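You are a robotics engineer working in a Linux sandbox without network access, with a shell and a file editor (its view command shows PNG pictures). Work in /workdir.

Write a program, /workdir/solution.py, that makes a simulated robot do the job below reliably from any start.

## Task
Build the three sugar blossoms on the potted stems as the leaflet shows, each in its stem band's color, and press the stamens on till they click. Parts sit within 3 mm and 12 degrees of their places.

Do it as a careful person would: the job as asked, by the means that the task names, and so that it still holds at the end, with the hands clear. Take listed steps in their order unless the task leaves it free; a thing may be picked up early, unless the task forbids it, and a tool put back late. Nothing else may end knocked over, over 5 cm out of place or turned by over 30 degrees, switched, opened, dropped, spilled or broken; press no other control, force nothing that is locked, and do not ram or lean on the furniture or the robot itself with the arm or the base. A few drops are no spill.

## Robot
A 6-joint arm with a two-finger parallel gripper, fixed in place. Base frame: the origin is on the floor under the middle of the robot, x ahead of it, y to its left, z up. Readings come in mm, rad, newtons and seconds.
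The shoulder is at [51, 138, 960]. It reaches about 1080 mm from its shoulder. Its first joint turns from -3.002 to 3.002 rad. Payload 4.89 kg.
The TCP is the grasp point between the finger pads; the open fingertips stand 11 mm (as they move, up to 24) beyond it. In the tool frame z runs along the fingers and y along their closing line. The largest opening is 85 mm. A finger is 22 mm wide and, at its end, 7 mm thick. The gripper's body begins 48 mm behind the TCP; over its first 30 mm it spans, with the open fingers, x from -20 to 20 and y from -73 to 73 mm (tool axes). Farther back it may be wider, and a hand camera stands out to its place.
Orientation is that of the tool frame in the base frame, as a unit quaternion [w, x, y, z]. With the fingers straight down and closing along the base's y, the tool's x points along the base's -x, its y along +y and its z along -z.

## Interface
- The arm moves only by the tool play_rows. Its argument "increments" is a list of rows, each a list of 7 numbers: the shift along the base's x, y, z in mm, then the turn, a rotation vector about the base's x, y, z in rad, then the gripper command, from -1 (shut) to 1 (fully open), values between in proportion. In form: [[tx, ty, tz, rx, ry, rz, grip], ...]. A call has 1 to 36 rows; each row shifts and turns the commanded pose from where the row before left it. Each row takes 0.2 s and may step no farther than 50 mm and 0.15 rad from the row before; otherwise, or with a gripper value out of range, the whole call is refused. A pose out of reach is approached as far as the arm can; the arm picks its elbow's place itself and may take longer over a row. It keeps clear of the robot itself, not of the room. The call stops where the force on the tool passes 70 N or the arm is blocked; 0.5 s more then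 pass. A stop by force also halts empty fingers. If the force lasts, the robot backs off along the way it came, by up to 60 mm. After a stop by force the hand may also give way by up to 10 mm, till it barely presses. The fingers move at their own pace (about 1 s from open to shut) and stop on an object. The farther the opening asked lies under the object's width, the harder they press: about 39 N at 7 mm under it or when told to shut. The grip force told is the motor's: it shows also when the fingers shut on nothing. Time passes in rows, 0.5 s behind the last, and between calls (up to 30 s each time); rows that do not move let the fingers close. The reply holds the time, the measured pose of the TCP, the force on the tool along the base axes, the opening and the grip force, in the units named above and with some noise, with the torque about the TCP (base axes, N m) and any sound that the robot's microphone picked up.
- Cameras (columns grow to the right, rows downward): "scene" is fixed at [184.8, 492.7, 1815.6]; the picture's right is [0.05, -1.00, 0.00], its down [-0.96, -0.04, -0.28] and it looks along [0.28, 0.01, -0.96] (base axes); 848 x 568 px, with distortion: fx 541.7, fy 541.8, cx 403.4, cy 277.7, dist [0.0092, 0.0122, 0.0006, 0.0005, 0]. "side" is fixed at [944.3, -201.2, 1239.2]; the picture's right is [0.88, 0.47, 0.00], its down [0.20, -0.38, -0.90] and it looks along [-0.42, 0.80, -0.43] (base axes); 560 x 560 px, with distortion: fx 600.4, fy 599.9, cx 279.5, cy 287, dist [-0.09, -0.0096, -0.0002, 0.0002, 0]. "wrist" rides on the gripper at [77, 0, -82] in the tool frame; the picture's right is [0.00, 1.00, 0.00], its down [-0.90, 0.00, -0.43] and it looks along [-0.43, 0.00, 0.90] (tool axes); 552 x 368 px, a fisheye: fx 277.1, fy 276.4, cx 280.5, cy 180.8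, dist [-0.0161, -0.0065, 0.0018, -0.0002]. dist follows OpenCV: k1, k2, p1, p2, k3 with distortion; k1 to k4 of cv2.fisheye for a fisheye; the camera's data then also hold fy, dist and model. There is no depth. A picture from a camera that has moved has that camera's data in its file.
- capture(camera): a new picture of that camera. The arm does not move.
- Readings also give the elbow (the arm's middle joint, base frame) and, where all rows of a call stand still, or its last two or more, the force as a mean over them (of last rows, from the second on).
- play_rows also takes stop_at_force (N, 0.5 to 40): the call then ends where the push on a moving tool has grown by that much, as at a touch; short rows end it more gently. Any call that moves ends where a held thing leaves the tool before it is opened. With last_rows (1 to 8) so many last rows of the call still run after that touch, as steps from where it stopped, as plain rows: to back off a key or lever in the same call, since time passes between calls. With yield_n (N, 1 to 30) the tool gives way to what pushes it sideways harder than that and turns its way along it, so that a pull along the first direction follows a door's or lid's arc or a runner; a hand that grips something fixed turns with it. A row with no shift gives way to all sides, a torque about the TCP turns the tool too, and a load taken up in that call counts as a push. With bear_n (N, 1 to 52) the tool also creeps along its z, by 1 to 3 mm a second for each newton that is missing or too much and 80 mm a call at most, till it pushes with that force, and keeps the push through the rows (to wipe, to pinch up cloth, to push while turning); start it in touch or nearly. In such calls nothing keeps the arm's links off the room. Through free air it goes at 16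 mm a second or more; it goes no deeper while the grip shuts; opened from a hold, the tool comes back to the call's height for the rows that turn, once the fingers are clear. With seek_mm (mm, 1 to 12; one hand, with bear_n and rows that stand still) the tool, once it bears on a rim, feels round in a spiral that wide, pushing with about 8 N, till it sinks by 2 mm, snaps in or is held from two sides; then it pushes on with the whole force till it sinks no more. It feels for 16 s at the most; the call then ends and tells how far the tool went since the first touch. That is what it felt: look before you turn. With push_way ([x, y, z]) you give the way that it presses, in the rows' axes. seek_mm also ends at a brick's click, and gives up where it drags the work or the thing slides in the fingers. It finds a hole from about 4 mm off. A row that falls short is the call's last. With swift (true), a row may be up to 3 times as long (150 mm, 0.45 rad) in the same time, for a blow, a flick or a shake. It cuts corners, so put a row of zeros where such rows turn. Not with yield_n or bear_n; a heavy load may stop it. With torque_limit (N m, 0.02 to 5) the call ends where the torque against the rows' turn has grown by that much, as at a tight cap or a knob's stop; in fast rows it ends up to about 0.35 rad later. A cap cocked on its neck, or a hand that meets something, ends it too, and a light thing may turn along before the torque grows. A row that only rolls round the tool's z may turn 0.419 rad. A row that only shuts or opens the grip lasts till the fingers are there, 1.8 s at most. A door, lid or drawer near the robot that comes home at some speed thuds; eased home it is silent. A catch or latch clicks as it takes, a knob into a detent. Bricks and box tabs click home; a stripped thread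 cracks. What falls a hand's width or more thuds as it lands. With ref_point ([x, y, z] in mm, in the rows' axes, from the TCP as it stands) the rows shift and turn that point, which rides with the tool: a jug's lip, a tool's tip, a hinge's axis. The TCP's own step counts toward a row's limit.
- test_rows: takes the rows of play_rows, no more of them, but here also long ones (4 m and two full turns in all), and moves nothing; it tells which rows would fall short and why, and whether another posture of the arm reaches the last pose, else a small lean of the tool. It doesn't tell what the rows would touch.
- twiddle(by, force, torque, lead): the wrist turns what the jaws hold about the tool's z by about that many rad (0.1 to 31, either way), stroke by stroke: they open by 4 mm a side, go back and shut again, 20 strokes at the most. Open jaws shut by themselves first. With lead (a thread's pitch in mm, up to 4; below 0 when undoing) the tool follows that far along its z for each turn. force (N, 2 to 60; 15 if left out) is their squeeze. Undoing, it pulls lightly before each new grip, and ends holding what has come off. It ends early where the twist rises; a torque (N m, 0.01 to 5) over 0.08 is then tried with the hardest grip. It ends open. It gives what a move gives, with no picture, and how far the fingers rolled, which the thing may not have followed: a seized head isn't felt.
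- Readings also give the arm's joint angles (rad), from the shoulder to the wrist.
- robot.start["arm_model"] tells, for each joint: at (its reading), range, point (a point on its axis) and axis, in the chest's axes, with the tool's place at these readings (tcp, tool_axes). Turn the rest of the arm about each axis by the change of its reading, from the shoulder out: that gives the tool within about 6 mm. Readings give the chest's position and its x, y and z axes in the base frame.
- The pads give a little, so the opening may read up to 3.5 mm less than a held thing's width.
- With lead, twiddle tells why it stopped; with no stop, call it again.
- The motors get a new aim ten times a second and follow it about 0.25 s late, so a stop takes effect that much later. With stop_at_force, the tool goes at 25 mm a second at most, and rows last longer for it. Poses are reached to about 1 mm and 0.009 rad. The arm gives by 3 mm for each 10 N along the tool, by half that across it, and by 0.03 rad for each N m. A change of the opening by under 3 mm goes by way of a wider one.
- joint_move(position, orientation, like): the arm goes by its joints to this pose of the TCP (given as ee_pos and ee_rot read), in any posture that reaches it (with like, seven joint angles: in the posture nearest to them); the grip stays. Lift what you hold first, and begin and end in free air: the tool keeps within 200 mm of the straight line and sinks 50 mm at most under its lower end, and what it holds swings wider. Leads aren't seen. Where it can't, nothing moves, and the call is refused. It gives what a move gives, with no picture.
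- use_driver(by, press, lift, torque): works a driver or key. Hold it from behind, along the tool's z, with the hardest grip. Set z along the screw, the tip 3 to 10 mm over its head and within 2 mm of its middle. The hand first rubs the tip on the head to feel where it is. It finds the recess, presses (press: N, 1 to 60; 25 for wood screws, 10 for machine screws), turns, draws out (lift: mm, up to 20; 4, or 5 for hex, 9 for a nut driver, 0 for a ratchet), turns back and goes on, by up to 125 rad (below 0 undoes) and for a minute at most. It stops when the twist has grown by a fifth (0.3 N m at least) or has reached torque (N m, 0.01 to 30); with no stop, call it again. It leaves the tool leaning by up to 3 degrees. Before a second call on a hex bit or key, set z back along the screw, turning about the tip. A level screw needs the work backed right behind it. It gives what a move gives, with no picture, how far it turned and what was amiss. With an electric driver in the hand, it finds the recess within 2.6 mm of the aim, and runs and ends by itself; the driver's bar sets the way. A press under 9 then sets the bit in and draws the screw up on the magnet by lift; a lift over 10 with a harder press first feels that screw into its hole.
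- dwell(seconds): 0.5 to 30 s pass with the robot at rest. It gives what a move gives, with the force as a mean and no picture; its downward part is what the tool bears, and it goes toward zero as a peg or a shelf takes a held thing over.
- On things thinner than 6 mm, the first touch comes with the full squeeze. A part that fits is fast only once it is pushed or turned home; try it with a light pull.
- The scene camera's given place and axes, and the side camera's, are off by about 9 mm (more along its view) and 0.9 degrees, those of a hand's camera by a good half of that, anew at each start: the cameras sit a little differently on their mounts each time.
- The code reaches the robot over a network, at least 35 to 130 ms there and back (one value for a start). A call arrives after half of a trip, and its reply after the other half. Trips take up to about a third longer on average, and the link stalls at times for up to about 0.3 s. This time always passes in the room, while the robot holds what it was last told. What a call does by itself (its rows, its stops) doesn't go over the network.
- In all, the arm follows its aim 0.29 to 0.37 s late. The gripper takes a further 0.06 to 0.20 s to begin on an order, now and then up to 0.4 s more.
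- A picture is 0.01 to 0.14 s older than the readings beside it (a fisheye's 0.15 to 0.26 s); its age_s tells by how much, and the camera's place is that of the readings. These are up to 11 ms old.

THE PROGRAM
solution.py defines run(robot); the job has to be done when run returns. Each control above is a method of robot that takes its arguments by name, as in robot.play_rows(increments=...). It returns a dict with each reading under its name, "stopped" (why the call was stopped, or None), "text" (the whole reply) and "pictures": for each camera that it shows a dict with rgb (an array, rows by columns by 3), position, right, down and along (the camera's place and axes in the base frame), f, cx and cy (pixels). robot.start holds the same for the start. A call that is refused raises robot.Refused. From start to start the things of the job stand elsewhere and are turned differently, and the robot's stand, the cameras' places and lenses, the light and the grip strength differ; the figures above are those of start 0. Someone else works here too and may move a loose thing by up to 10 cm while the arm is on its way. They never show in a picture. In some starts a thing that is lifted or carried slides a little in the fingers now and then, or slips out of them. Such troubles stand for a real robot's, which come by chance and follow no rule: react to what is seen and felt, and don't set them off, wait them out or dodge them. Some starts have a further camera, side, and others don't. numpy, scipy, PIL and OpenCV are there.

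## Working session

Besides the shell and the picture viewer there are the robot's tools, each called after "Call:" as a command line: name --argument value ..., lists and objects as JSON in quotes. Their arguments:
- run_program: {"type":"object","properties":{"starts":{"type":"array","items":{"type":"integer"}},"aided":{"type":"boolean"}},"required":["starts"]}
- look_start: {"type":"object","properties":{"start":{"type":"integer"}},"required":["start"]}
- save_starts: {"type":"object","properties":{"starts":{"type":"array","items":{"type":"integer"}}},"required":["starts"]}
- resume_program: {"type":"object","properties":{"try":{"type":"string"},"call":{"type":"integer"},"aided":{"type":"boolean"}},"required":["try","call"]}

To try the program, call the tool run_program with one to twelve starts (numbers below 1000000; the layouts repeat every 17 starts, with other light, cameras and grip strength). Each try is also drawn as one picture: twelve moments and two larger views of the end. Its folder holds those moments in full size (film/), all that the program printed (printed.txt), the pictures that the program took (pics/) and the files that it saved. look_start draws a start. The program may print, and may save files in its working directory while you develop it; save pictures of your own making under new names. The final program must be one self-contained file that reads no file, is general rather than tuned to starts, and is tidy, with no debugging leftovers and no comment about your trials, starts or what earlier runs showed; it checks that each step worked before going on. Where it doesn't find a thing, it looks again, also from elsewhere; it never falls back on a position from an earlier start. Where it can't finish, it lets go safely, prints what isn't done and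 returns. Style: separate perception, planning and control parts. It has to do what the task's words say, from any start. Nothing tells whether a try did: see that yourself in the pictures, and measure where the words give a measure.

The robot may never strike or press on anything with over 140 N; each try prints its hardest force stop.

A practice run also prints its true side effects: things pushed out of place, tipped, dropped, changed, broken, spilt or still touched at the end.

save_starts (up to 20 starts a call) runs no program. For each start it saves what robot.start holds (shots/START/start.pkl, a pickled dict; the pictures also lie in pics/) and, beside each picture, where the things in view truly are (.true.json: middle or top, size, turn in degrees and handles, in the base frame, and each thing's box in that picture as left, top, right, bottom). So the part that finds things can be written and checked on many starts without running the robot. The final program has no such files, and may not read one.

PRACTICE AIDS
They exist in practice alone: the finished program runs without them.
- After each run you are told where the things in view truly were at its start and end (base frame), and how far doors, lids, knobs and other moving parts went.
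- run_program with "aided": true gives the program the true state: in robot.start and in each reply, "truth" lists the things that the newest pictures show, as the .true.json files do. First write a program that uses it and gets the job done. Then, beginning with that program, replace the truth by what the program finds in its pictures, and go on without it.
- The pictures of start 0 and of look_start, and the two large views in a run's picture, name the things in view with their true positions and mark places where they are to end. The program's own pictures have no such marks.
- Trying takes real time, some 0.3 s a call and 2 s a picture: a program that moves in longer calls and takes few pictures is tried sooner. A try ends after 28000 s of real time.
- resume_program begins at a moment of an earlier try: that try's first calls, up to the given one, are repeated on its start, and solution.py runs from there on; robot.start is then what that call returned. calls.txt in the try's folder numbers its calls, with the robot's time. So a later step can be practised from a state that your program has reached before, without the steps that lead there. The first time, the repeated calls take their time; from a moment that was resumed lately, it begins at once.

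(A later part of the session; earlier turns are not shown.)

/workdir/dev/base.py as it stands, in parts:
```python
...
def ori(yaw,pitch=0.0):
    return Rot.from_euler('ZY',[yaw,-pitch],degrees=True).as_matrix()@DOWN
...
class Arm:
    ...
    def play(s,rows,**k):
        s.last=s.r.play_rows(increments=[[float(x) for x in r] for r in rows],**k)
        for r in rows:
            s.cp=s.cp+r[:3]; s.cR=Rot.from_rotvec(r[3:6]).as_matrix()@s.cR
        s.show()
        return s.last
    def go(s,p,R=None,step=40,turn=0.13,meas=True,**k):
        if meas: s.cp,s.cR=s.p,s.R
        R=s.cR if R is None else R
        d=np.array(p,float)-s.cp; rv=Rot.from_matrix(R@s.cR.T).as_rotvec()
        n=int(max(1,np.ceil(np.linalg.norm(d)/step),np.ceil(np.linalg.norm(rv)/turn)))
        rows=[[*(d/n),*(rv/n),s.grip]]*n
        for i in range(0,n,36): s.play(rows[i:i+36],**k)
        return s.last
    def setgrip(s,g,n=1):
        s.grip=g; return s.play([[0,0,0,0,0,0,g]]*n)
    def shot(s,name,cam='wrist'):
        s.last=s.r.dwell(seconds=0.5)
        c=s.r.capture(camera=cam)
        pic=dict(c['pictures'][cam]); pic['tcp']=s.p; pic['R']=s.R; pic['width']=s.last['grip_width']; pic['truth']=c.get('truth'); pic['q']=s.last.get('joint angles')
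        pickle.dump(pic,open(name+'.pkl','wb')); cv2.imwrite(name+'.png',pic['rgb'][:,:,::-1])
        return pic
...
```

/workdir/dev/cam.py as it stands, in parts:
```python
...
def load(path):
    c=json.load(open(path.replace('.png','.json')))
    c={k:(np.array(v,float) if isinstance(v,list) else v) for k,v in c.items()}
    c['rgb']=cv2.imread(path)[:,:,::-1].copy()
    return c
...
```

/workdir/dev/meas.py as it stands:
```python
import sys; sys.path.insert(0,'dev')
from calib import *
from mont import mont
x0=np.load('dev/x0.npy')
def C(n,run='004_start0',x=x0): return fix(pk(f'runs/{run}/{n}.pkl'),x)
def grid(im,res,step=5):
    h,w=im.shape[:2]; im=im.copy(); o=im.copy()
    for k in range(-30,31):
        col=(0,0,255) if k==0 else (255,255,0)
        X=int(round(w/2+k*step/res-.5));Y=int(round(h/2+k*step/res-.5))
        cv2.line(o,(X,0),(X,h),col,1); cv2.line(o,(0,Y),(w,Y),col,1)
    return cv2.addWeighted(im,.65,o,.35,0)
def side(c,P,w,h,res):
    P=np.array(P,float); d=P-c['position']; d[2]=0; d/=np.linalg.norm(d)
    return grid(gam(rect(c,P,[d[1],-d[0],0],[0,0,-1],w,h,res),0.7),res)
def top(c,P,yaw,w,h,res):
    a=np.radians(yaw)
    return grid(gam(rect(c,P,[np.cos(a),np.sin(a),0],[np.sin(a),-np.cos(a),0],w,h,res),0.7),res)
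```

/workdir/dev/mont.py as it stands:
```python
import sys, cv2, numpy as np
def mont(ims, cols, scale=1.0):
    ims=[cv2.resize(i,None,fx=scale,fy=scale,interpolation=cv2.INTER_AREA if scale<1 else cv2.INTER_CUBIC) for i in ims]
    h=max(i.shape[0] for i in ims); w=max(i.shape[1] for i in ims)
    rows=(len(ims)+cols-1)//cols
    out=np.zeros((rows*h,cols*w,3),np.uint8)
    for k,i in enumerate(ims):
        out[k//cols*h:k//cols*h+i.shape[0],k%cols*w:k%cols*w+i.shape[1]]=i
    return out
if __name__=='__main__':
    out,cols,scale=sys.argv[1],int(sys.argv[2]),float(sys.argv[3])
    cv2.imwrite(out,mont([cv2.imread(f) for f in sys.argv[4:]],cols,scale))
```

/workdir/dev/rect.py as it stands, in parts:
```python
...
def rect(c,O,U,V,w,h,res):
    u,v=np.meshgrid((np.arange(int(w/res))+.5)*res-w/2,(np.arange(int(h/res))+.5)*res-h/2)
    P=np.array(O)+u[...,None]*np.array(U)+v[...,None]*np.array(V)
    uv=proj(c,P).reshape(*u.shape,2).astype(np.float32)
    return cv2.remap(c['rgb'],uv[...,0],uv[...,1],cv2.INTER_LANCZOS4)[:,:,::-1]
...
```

View /workdir/dev/m1.png

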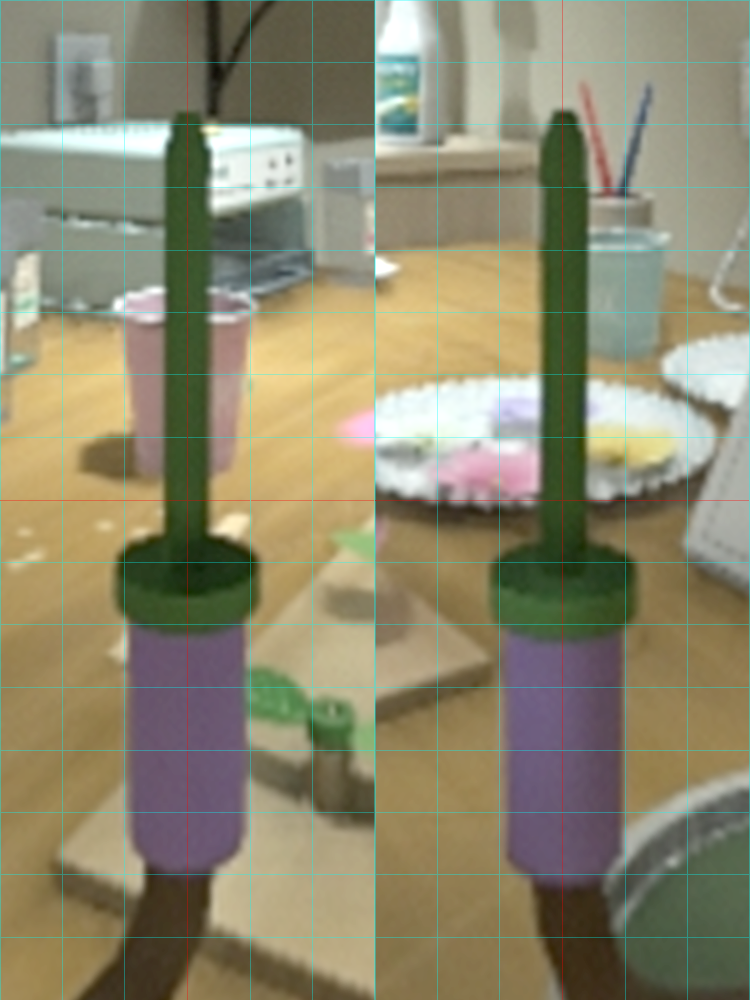

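View /workdir/dev/m2.png

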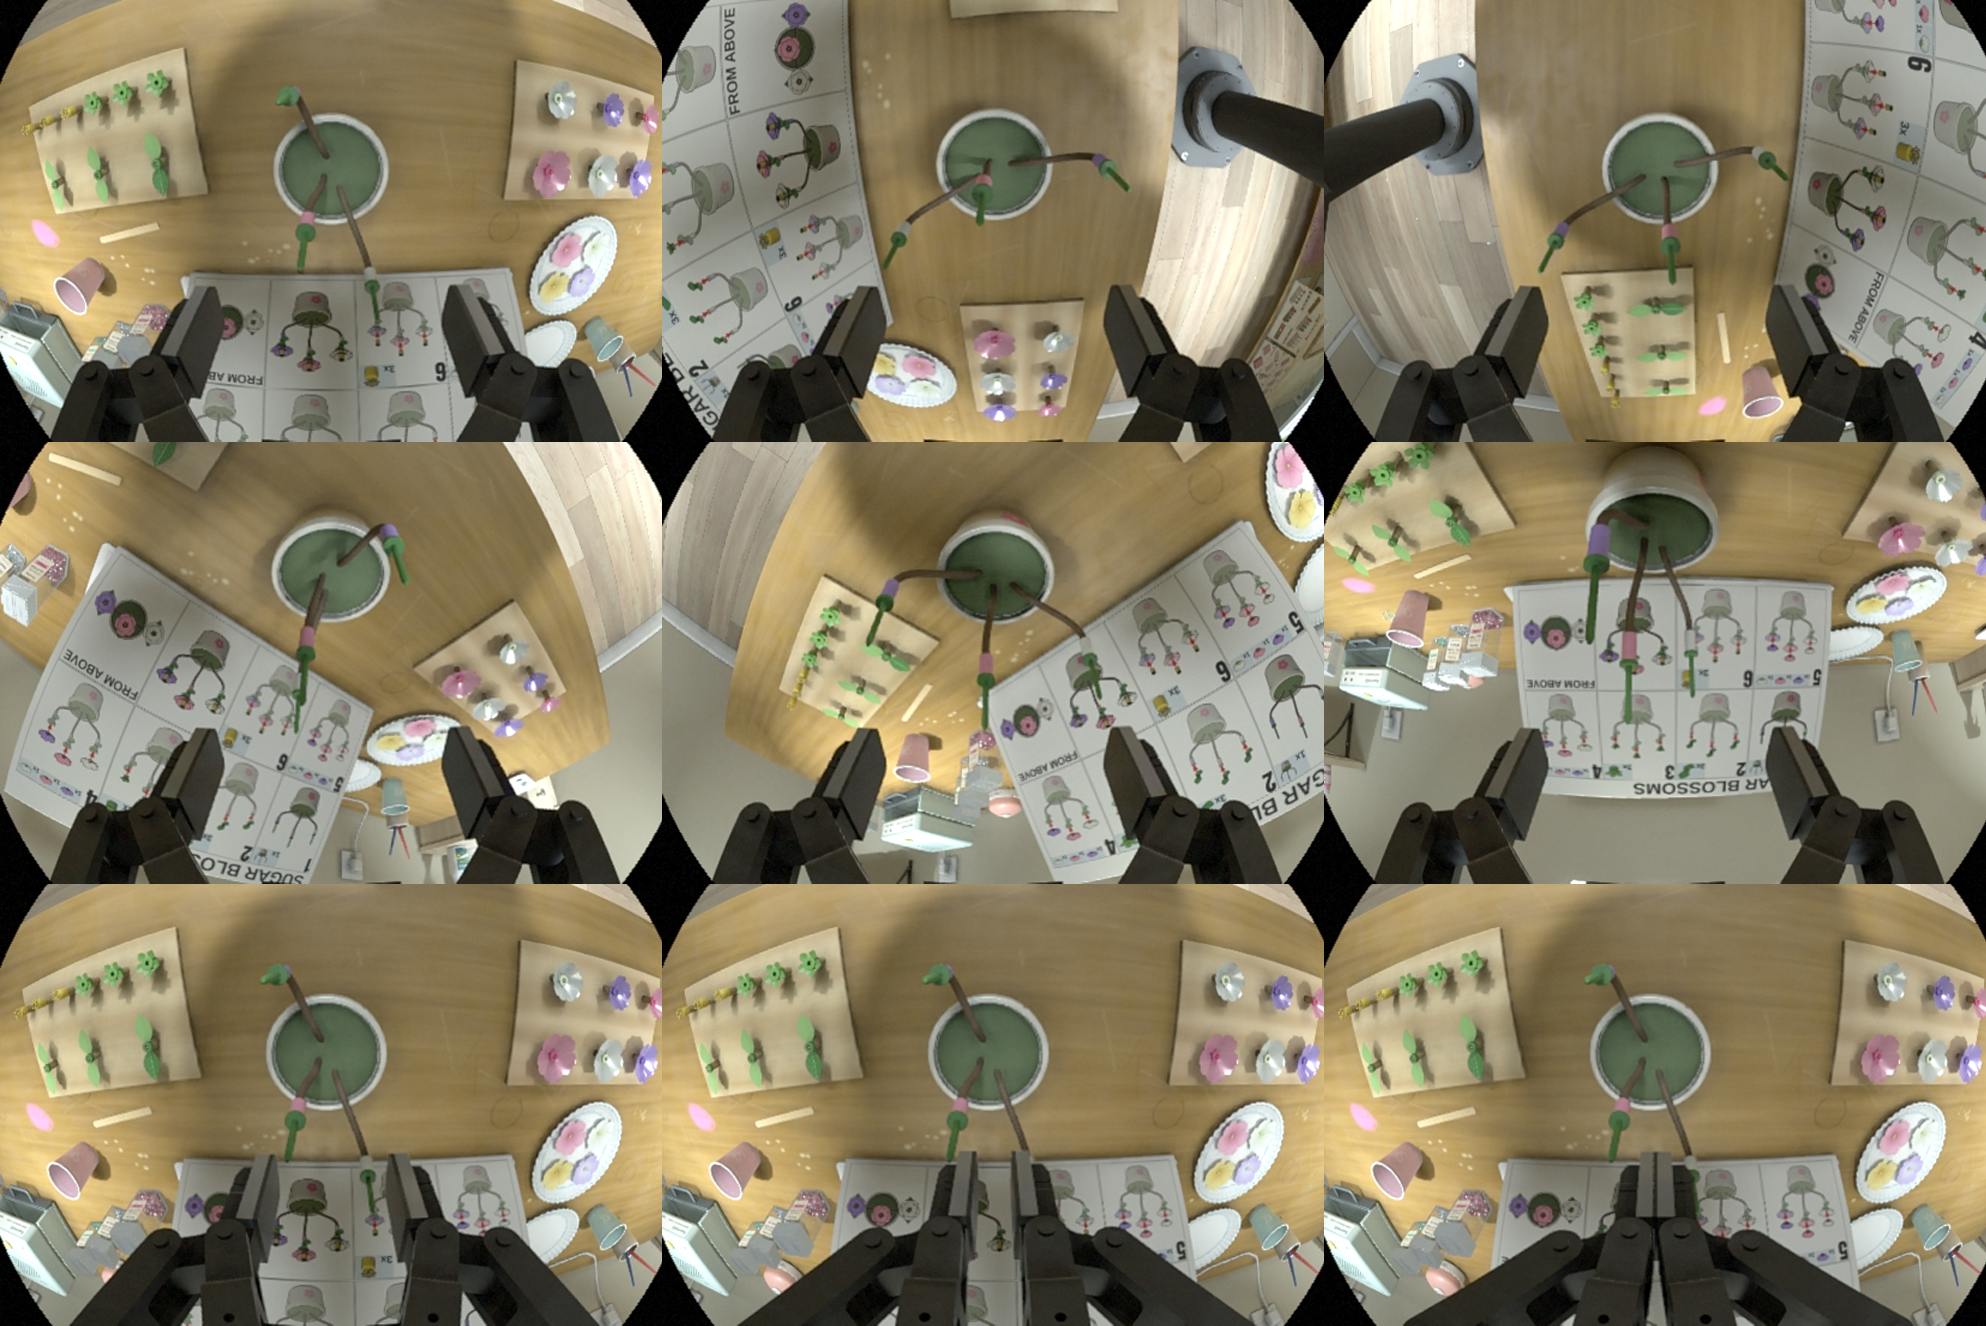

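```bash
cd /workdir; python3 - <<'E'
import sys; sys.path.insert(0,'dev')
from meas import *
a=np.radians(-114.3); X=np.array([np.cos(a),np.sin(a),0]);Y=np.array([-np.sin(a),np.cos(a),0])
O=np.array([521.42,494.7,0])-76*X
print(O)
ims=[]
for P in [O+20*Y+[0,0,920],O-76*X+[0,0,900]]:
    for n in ['pot1','pot2','pot4','pot5']:
        ims.append(side(C(n),P,24,80,.1))
cv2.imwrite('dev/m1.png',mont(ims,8))
r='003_start0'
ims=[top(C('leafp_lo',r),[682,321,787],-41,40,40,.08),top(C('leafp_lo',r),[715,290,793],-41,40,40,.08),top(C('leafp_lo',r),[753,369,781],-41,40,40,.08),top(C('large_lo',r),[262,740,781],-44,40,40,.08),
 side(C('cs'),[682,321,780],40,40,.08),side(C('cs'),[715,290,780],40,40,.08),side(C('lp'),[753,369,780],40,40,.08),side(C('sm'),[262,740,780],40,40,.08)]
cv2.imwrite('dev/m2.png',mont(ims,4))
E
```

```text
[552.695 563.967   0.   ]
```

View /workdir/dev/m1.png

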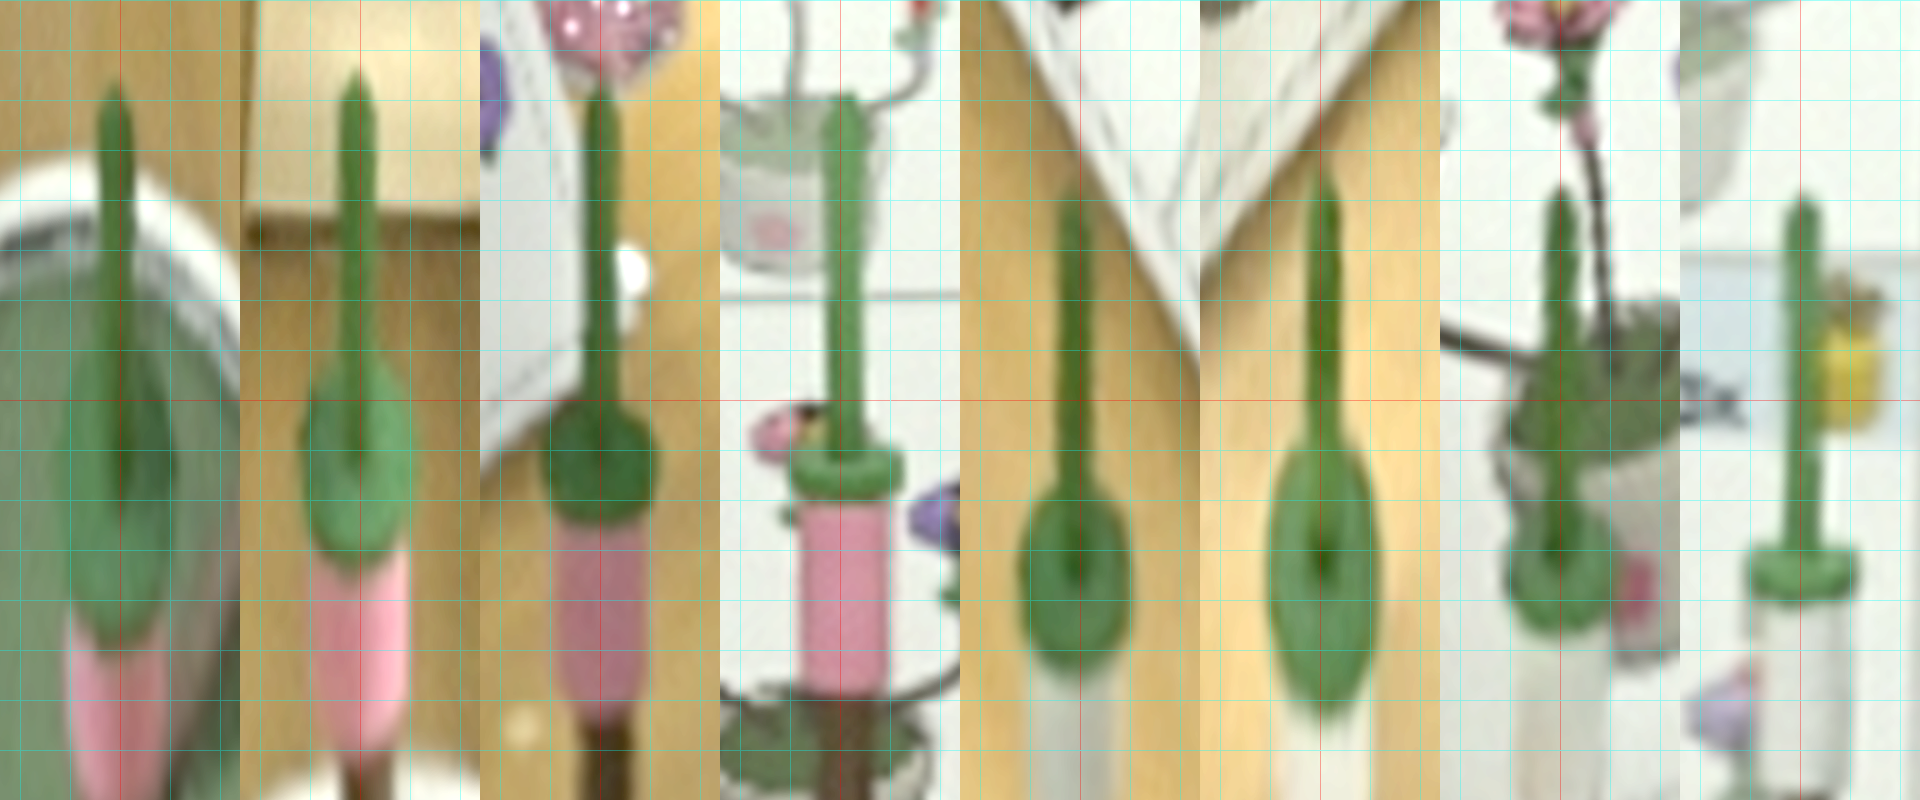

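View /workdir/dev/m2.png

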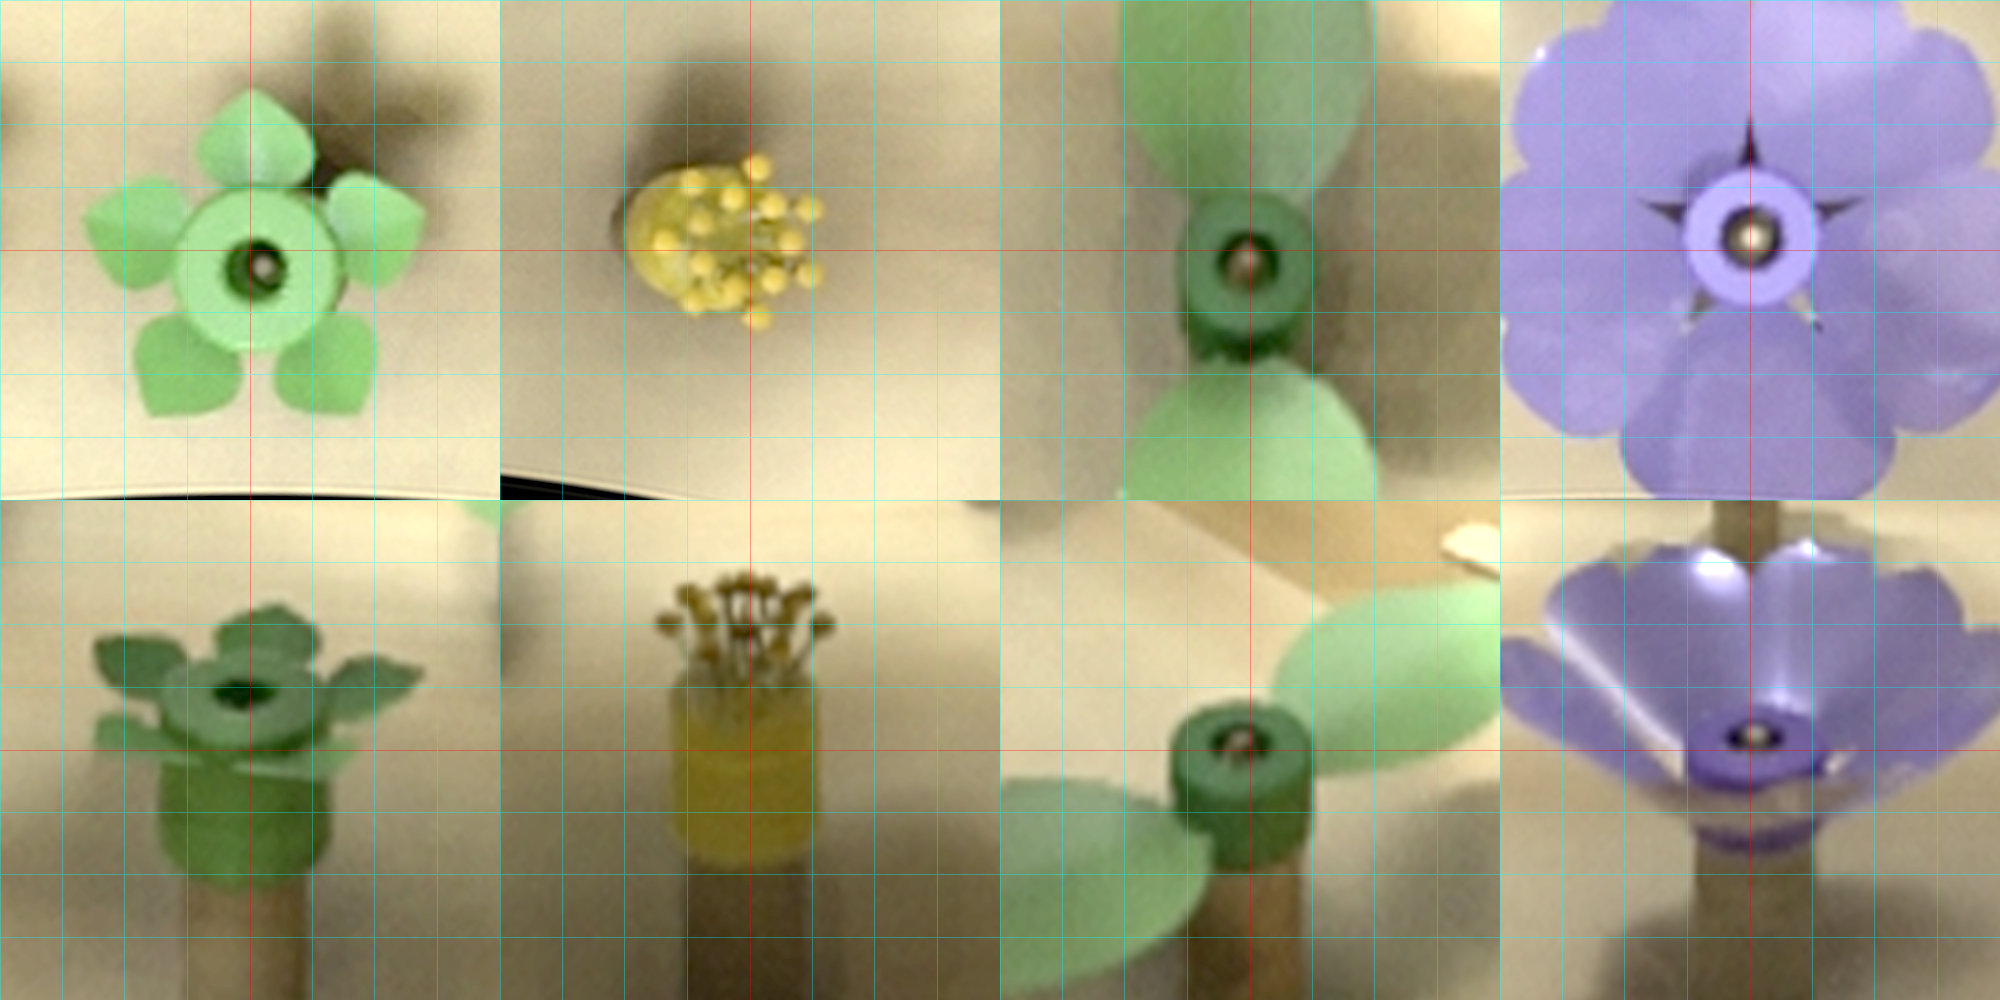

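```bash
cd /workdir; python3 - <<'E'
import json,pickle,numpy as np
def ext(p,zt):
    w=np.array(p,float)-242*zt-[60,0,960]
    r=np.hypot(w[0],w[1]); th=np.arctan2(w[1],w[0])-np.arcsin(127/r)
    n=np.array([-np.sin(th),np.cos(th),0]); a=np.cross(n,zt); a/=np.linalg.norm(a)
    w=w-127*n
    return min(np.linalg.norm(w+100*a),np.linalg.norm(w-100*a))
for s in range(17):
    t=json.load(open(f'shots/{s}/pics/000_scene.true.json'))['things']
    p=[x for x in t if x['name']=='potted stems'][0]; a=np.radians(p['yaw']); X=np.array([np.cos(a),np.sin(a)]);Y=np.array([-X[1],X[0]])
    O=np.array(p['centre'][:2])-5*Y
    out=[]
    for x,y,z in [(76,0,931),(0,20,951),(-76,0,921)]:
        P=np.r_[O+x*X+y*Y,z+28]; rad=P[:2]-[60,0]; az=np.arctan2(rad[1],rad[0])-0.14
        out.append([int(ext(P,np.r_[np.sin(k)*np.cos(az),np.sin(k)*np.sin(az),-np.cos(k)])) for k in np.radians([0,10,20])])
    far=max(int(ext([*x['centre'][:2],830],np.array([0,0,-1.]))) for x in t if x['name']!='potted stems')
    print(s,p['yaw'],'az',int(np.degrees(az)),out,far)
E
```

```text
0 -114.0 az 42 [[613, 567, 523], [694, 649, 605], [748, 703, 660]] 784
1 34.0 az 46 [[698, 652, 609], [643, 598, 553], [558, 512, 467]] 683
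2 130.0 az 41 [[784, 739, 696], [750, 705, 661], [743, 698, 655]] 787
3 18.0 az 46 [[730, 684, 641], [686, 640, 596], [606, 560, 516]] 814
4 -10.0 az 52 [[687, 641, 598], [678, 633, 588], [623, 577, 533]] 756
5 109.0 az 39 [[869, 825, 782], [817, 772, 729], [787, 742, 700]] 877
6 -121.0 az 48 [[704, 658, 615], [784, 738, 695], [847, 802, 760]] 887
7 47.0 az 49 [[826, 781, 739], [764, 719, 675], [679, 634, 590]] 869
8 125.0 az 36 [[712, 667, 623], [679, 634, 589], [672, 626, 583]] 690
9 -149.0 az 41 [[643, 597, 553], [711, 666, 622], [776, 731, 689]] 729
10 -158.0 az 43 [[644, 598, 554], [701, 655, 611], [763, 718, 675]] 779
11 -89.0 az 44 [[647, 601, 557], [719, 673, 629], [751, 706, 664]] 731
12 -164.0 az 31 [[723, 678, 634], [786, 741, 698], [852, 807, 765]] 842
13 -109.0 az 46 [[713, 668, 624], [794, 749, 706], [849, 804, 762]] 863
14 32.0 az 44 [[843, 798, 756], [786, 741, 698], [701, 656, 613]] 844
15 19.0 az 47 [[816, 771, 728], [771, 725, 682], [690, 645, 601]] 821
16 76.0 az 38 [[721, 675, 632], [655, 609, 565], [588, 542, 498]] 701
```

```bash
cd /workdir; python3 - <<'E'
import sys,glob; sys.path.insert(0,'dev')
from meas import *
cs=[pk(f) for f in sorted(glob.glob('runs/00[34]_start0/*.pkl'))]
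Ms=Rot.from_matrix([c['R'].T@Rm(c).T for c in cs]); M=Ms.mean().as_matrix(); print(M, (Ms*Ms.mean().inv()).as_rotvec().std(0))
print(np.degrees(np.arctan2(-M[0,2],M[2,2])))
a=np.arctan2(-M[0,2],M[2,2]); M=np.array([[0,1,0],[-np.cos(a),0,-np.sin(a)],[-np.sin(a),0,np.cos(a)]]).T
A=[];b=[]
for c in cs:
    R=Rm(c).T@M.T
    A.append(np.c_[R,-np.eye(3)]); b.append(c['position']-c['tcp'])
A=np.vstack(A);b=np.concatenate(b); s=np.linalg.lstsq(A,b,rcond=None)[0]; print(s); print((A@s-b).reshape(-1,3).std(0))
for c,r in zip(cs,(A@s-b).reshape(-1,3)): print(c['tcp'],r.round(2),end=' | ')
print()
# fingers in the tool frame
ims=[]
for n in ['g-100','g-70','g0','pot0']:
    c=C(n); g=pk(f'runs/004_start0/{n}.pkl'); R=Rm(g).T@M.T; T=g['position']-R@s[:3]
    ims.append(grid(gam(rect(c,T+R@[11,0,10],R[:,1],R[:,2],100,40,.1),.5),.1))
cv2.imwrite('dev/m1.png',mont(ims,2))
E
```

```text
[[ 0.    -0.903 -0.43 ]
 [ 1.    -0.     0.002]
 [-0.002 -0.43   0.903]] [0.001 0.001 0.001]
25.48534411339023
[ 76.895   0.058 -81.643  -0.309   0.671   0.731]
[0.158 0.153 0.202]
[646.8 349.6 898.5] [ 0.29 -0.1   0.04] | [646.9 349.7 813.9] [-0.38 -0.15 -0.07] | [322.5 804.  902. ] [ 0.15  0.12 -0.1 ] | [319.4 801.5 809.5] [-0.17 -0.28 -0.02] | [813.2 620.4 988.9] [ 0.05 -0.15  0.01] | [733.7 697.2 989.2] [-0.22  0.14  0.52] | [655.7 777.1 988.4] [-0.07  0.23 -0.01] | [580.6 852.4 988.4] [ 0.08 -0.16  0.21] | [553.3 826.7 885.1] [ 0.11 -0.09 -0.11] | [564.  808.1 946.3] [-0.04  0.19 -0.24] | [601.8 766.  957.4] [ 0.22  0.09 -0.45] | [790.6 598.8 879.9] [ 0.02  0.22 -0.05] | [752.1 370.1 901.1] [-0.36  0.11 -0.09] | [753.9 369.  811.4] [ 0.1  -0.07  0.37] | [ 549.1  565.5 1029.4] [-0.06 -0.08  0.02] | [549.3 565.4 985.4] [-0.12  0.01 -0.13] | [261.8 738.9 900.8] [-0.17  0.05  0.14] | [263.4 738.  811.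 ] [ 0.15  0.02 -0.13] | [747.5 261.8 900.8] [ 0.26 -0.08  0.02] | [750.1 259.1 811.3] [0.18 0.31 0.18] | [704.2 308.2 820.7] [-0.   -0.23  0.13] | [550.7 564.7 992.2] [-0.1   0.1  -0.18] | [550.7 564.7 992.2] [-0.1   0.1  -0.18] | [550.7 564.7 992.2] [-0.09  0.09 -0.18] | [260.4 864.8 819.5] [ 0.15  0.06 -0.19] | [752.1 374.1 819.8] [ 0.02 -0.21 -0.14] | [ 551.6  558.5 1004.9] [-0.01 -0.1   0.27] | [ 557.8  559.9 1005.2] [0.2  0.02 0.1 ] | [ 550.7  565.  1004.3] [-0.05 -0.    0.32] | [ 555.5  520.1 1005.3] [ 0.12  0.04 -0.22] | [ 512.2  562.  1004.9] [ 0.03  0.02 -0.02] | [501.7 510.5 979.4] [-0.2   0.09  0.37] | [268.6 743.1 816. ] [ 0.03  0.22 -0.06] | [545.9 490.9 944.8] [-0.11 -0.37  0.07] | [522.8 515.2 944.7] [ 0.05 -0.12 -0.19] | 
```

View /workdir/dev/m1.png

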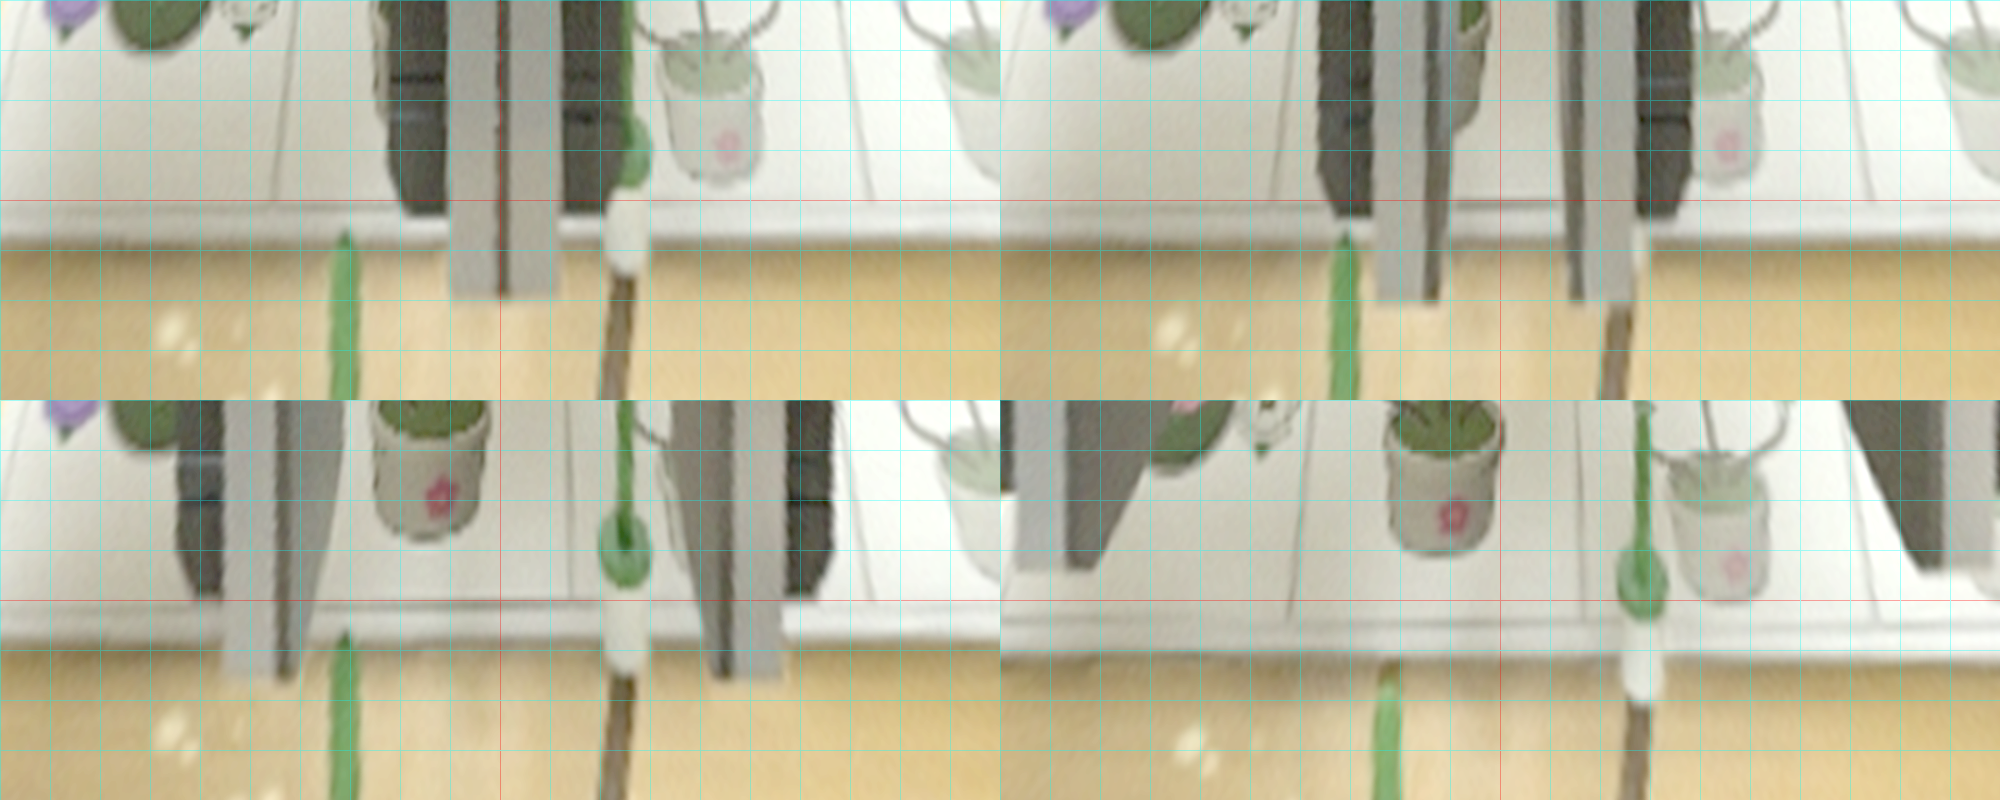

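```bash
cd /workdir; cat >> dev/base.py <<'E'
BIAS=np.array([-0.31,0.67,0.73])
def G(w): return float(np.clip(2*w/85-1,-1,1))
def servo(a,p,R=None,tol=0.55,n=6):
    p=np.array(p,float)+BIAS
    a.go(p,R,meas=False)
    for k in range(n):
        e=p-a.p
        if np.hypot(e[0],e[1])<tol and abs(e[2])<0.8: break
        a.play([[*(e*0.8),0,0,0,a.grip]])
def truth(pic,near):
    t=min(pic['truth'],key=lambda t:np.linalg.norm(np.array(t['centre'])-near)); return {k:t[k] for k in ('name','centre','yaw','tilt','size')}
E
cat dev/base.py > solution.py; cat >> solution.py <<'E'
def run(robot):
    a=Arm(robot)
    a.go([600,450,1024],ori(45),meas=False); a.go([600,450,800],meas=False)
    for w in [85,58,43,27,12]:
        a.setgrip(G(w)); a.go([600,450,780],meas=False)
        a.play([[0,0,-0.7,0,0,0,a.grip]]*30,stop_at_force=2); a.last=robot.dwell(seconds=1); print('TOUCH',w,a.p-BIAS,a.last['text'].split('mean force')[1][:25])
        a.go([600,450,790])
    a.go([600,450,830],meas=False)
    yawP=-114.3; S=np.array([521.42,494.7,931])
    jobs=[('leaf',[684,427,778],49,30,[18,15,12,9],774,23.5),('calyx',[613,379,781],49,38,[28,25,14,11],777,23),('large',[256,864,782],46,70,[59,56,53],782,19.5),('small',[262,740,782],46,55,[44,41,38],785,21.5),('stamen',[715,290,784],49,24,[12,9],781,23.5)]
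    for n,P,yaw,op,ws,tipz,ext in jobs:
        print('=====',n)
        a.grip=G(op)
        a.go([*a.cp[:2],1000],meas=False); a.go([*P[:2],1000],ori(yaw),meas=False); a.go([*P[:2],825],meas=False)
        servo(a,[*P[:2],tipz+ext])
        a.shot(n+'0')
        for w in ws:
            a.setgrip(G(w),3)
            if a.last['gripper_force']>8: break
        hold=np.array([*P[:2],775])-(a.p-BIAS); hold=a.R.T@hold; print('hold',hold); hold[1]=0
        print(truth(a.shot(n+'1'),P))
        a.play([[0,0,3,0,0,0,a.grip]]*5)
        a.go([*P[:2],1000],meas=False); print(truth(a.shot(n+'2'),a.p))
        R=ori(yawP+90+(0 if n!='stamen' else 0))
        T=S-R@hold
        a.go([*T[:2],1000],R,meas=False)
        servo(a,T+[0,0,4]); print(truth(a.shot(n+'3'),a.p))
        depth={'leaf':36,'calyx':29,'large':20,'small':13,'stamen':9}[n]
        a.play([[0,0,-1,0,0,0,a.grip]]*10,stop_at_force=3)
        if not a.last['stopped']: a.play([[0,0,-1,0,0,0,a.grip]]*(depth-6),stop_at_force=3)
        print(truth(a.shot(n+'4'),a.p))
        if n=='stamen':
            for k in range(6): a.play([[0,0,-1,0,0,0,a.grip]]*1+[[0,0,0,0,0,0,a.grip]]*3)
        a.setgrip(G(a.last['grip_width']+8),3); print(truth(a.shot(n+'5'),a.p))
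        a.go(a.p+[0,0,45]); pic=a.shot(n+'6'); print(truth(pic,S),truth(pic,[557,562,851]))
E
```

```text
(no output)
```

Call:
run_program --starts '[0]' --aided true

```text
start 0: the program ran to its end; ended at 238 s after 198 calls; force stops 0; side effects: none; picture: runs/005_start0/film.png
truly, at the start (base frame, mm): potted stems middle [557.0, 562.0, 851.0], turned -114.0 degrees; leaf pair middle [684.0, 427.0, 778.0], turned -41.0 degrees; calyx middle [613.0, 379.0, 781.0], turned -41.0 degrees; large petal ring middle [321.0, 802.0, 782.0], turned -44.0 degrees; small petal ring middle [327.0, 678.0, 782.0], turned -44.0 degrees; leaf pair middle [753.0, 369.0, 778.0], turned -41.0 degrees; calyx middle [648.0, 350.0, 781.0], turned -41.0 degrees; large petal ring middle [386.0, 740.0, 782.0], turned -44.0 degrees; small petal ring middle [197.0, 802.0, 782.0], turned -44.0 degrees; leaf pair middle [821.0, 310.0, 778.0], turned -41.0 degrees; calyx middle [682.0, 321.0, 781.0], turned -41.0 degrees; large petal ring middle [256.0, 864.0, 782.0], turned -44.0 degrees; small petal ring middle [262.0, 740.0, 782.0], turned -44.0 degrees; stamen middle [715.0, 290.0, 784.0], turned 139.0 degrees; stamen middle [749.0, 261.0, 784.0], turned 139.0 degrees; stamen middle [783.0, 232.0, 784.0], turned 139.0 degrees
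truly, at the end (base frame, mm): potted stems middle [555.0, 561.0, 851.0], turned -117.0 degrees; leaf pair middle [517.0, 496.0, 898.0], turned -116.0 degrees; calyx middle [518.0, 495.0, 907.0], turned -111.0 degrees; large petal ring middle [321.0, 802.0, 782.0], turned -44.0 degrees; small petal ring middle [327.0, 678.0, 782.0], turned -44.0 degrees; leaf pair middle [753.0, 369.0, 778.0], turned -41.0 degrees; calyx middle [648.0, 350.0, 781.0], turned -41.0 degrees; large petal ring middle [386.0, 740.0, 782.0], turned -44.0 degrees; small petal ring middle [196.0, 802.0, 782.0], turned -44.0 degrees; leaf pair middle [821.0, 310.0, 778.0], turned -41.0 degrees; calyx middle [682.0, 321.0, 781.0], turned -41.0 degrees; large petal ring middle [519.0, 495.0, 920.0], turned -125.0 degrees; small petal ring middle [539.0, 496.0, 926.0], turned -119.0 degrees; stamen middle [530.0, 495.0, 930.0], turned 99.0 degrees; stamen middle [749.0, 261.0, 784.0], turned 139.0 degrees; stamen middle [783.0, 232.0, 784.0], turned 139.0 degrees
 -0.01, -0.03] w 12.8 17.1  
t216.6 [520.8, 493.2, 963.0] err [-0.4 -2.1 -2.1] [3. 3. 1.] F [1.1, 0.3, 0.4] M [0.01, 0.0, 0.0] w 12.8 17.0  
t217.5 [520.6, 495.4, 965.1] err [-0.9 -1.7 -1.7] [3. 3. 1.] F [-0.1, -0.5, -0.3] M [-0.06, -0.03, -0.01] w 12.8 17.5  
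t218.4 [520.7, 495.4, 965.1] err [-1.2 -1.6 -1.7] [3. 3. 1.] F [-0.7, 0.3, -0.3] M [-0.05, 0.02, 0.0] w 12.8 16.8  
{'name': 'stamen', 'centre': [521.0, 495.0, 944.0], 'yaw': 66.0, 'tilt': 0, 'size': [13.0, 13.0, 18.0]}
t221.8 [520.7, 496.4, 961.5] err [-1.2 -0.6  4.7] [3. 3. 1.] F [0.4, -0.1, 0.6] M [0.01, -0.02, 0.0] w 12.8 16.5 stopped in row 8: the force on the tool changed by as much as was asked; the commanded pose now lies on the row's line, as far along as the tool got ["stopped in row 8: the force on the tool changed by as much as was asked; the commanded pose now lies on the row's line, as far along as the tool got"]
{'name': 'stamen', 'centre': [521.0, 497.0, 940.0], 'yaw': 66.0, 'tilt': 0, 'size': [13.0, 13.0, 18.0]}
t224.4 [520.6, 496.3, 961.3] err [-1.3 -0.7  5.5] [3. 3. 1.] F [0.7, -0.2, 1.5] M [0.01, 0.02, 0.0] w 12.8 17.0  ['mean force: [0.04, 0.06, 2.12]']
t225.9 [520.7, 496.3, 961.2] err [-1.2 -0.7  6.4] [3. 3. 1.] F [-0.6, 0.5, 4.3] M [-0.01, 0.04, 0.02] w 12.8 17.2  ['mean force: [-0.05, -0.32, 4.64]']
t227.4 [520.7, 496.3, 961.2] err [-1.2 -0.7  7.4] [3. 3. 1.] F [-0.9, -0.7, 4.0] M [0.01, -0.01, 0.01] w 12.8 16.7  ['mean force: [-0.14, -0.18, 4.34]']
t228.9 [520.9, 497.2, 961.2] err [-1.   0.2  8.4] [5. 3. 1.] F [-0.8, -0.9, 6.5] M [0.0, 0.01, 0.03] w 12.8 16.7  ['mean force: [-0.08, -0.83, 6.92]']
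t230.4 [521.0, 497.4, 961.1] err [-0.9  0.4  9.3] [-3.  3.  1.] F [-0.2, -0.7, 8.1] M [-0.01, 0.04, 0.04] w 12.8 17.5  ['mean force: [0.16, 0.2, 8.22]']
t231.9 [521.0, 497.4, 960.8] err [-0.9  0.4 10. ] [-3.  3.  1.] F [-0.7, -0.1, 8.3] M [-0.01, 0.09, 0.01] w 12.8 17.0  ['mean force: [-0.3, -0.17, 8.37]']
t234.3 [520.8, 497.5, 961.5] err [-1.1  0.5 10.7] [-3.  3.  1.] F [0.1, 0.1, 1.2] M [0.0, -0.02, 0.0] w 20.7 0.0  ['mean force: [-0.2, -0.07, 0.08]']
{'name': 'stamen', 'centre': [530.0, 495.0, 930.0], 'yaw': 99.0, 'tilt': 85, 'size': [13.0, 13.0, 18.0]}
t236.6 [520.1, 497.2, 1001.2] err [-0.7 -0.3 -5.3] [0. 0. 0.] F [0.6, 0.4, 0.2] M [0.01, 0.02, 0.0] w 20.7 0.1  
{'name': 'stamen', 'centre': [530.0, 495.0, 930.0], 'yaw': 99.0, 'tilt': 85, 'size': [13.0, 13.0, 18.0]} {'name': 'potted stems', 'centre': [555.0, 561.0, 851.0], 'yaw': -117.0, 'tilt': 0, 'size': [164.0, 100.0, 202.0]}
```

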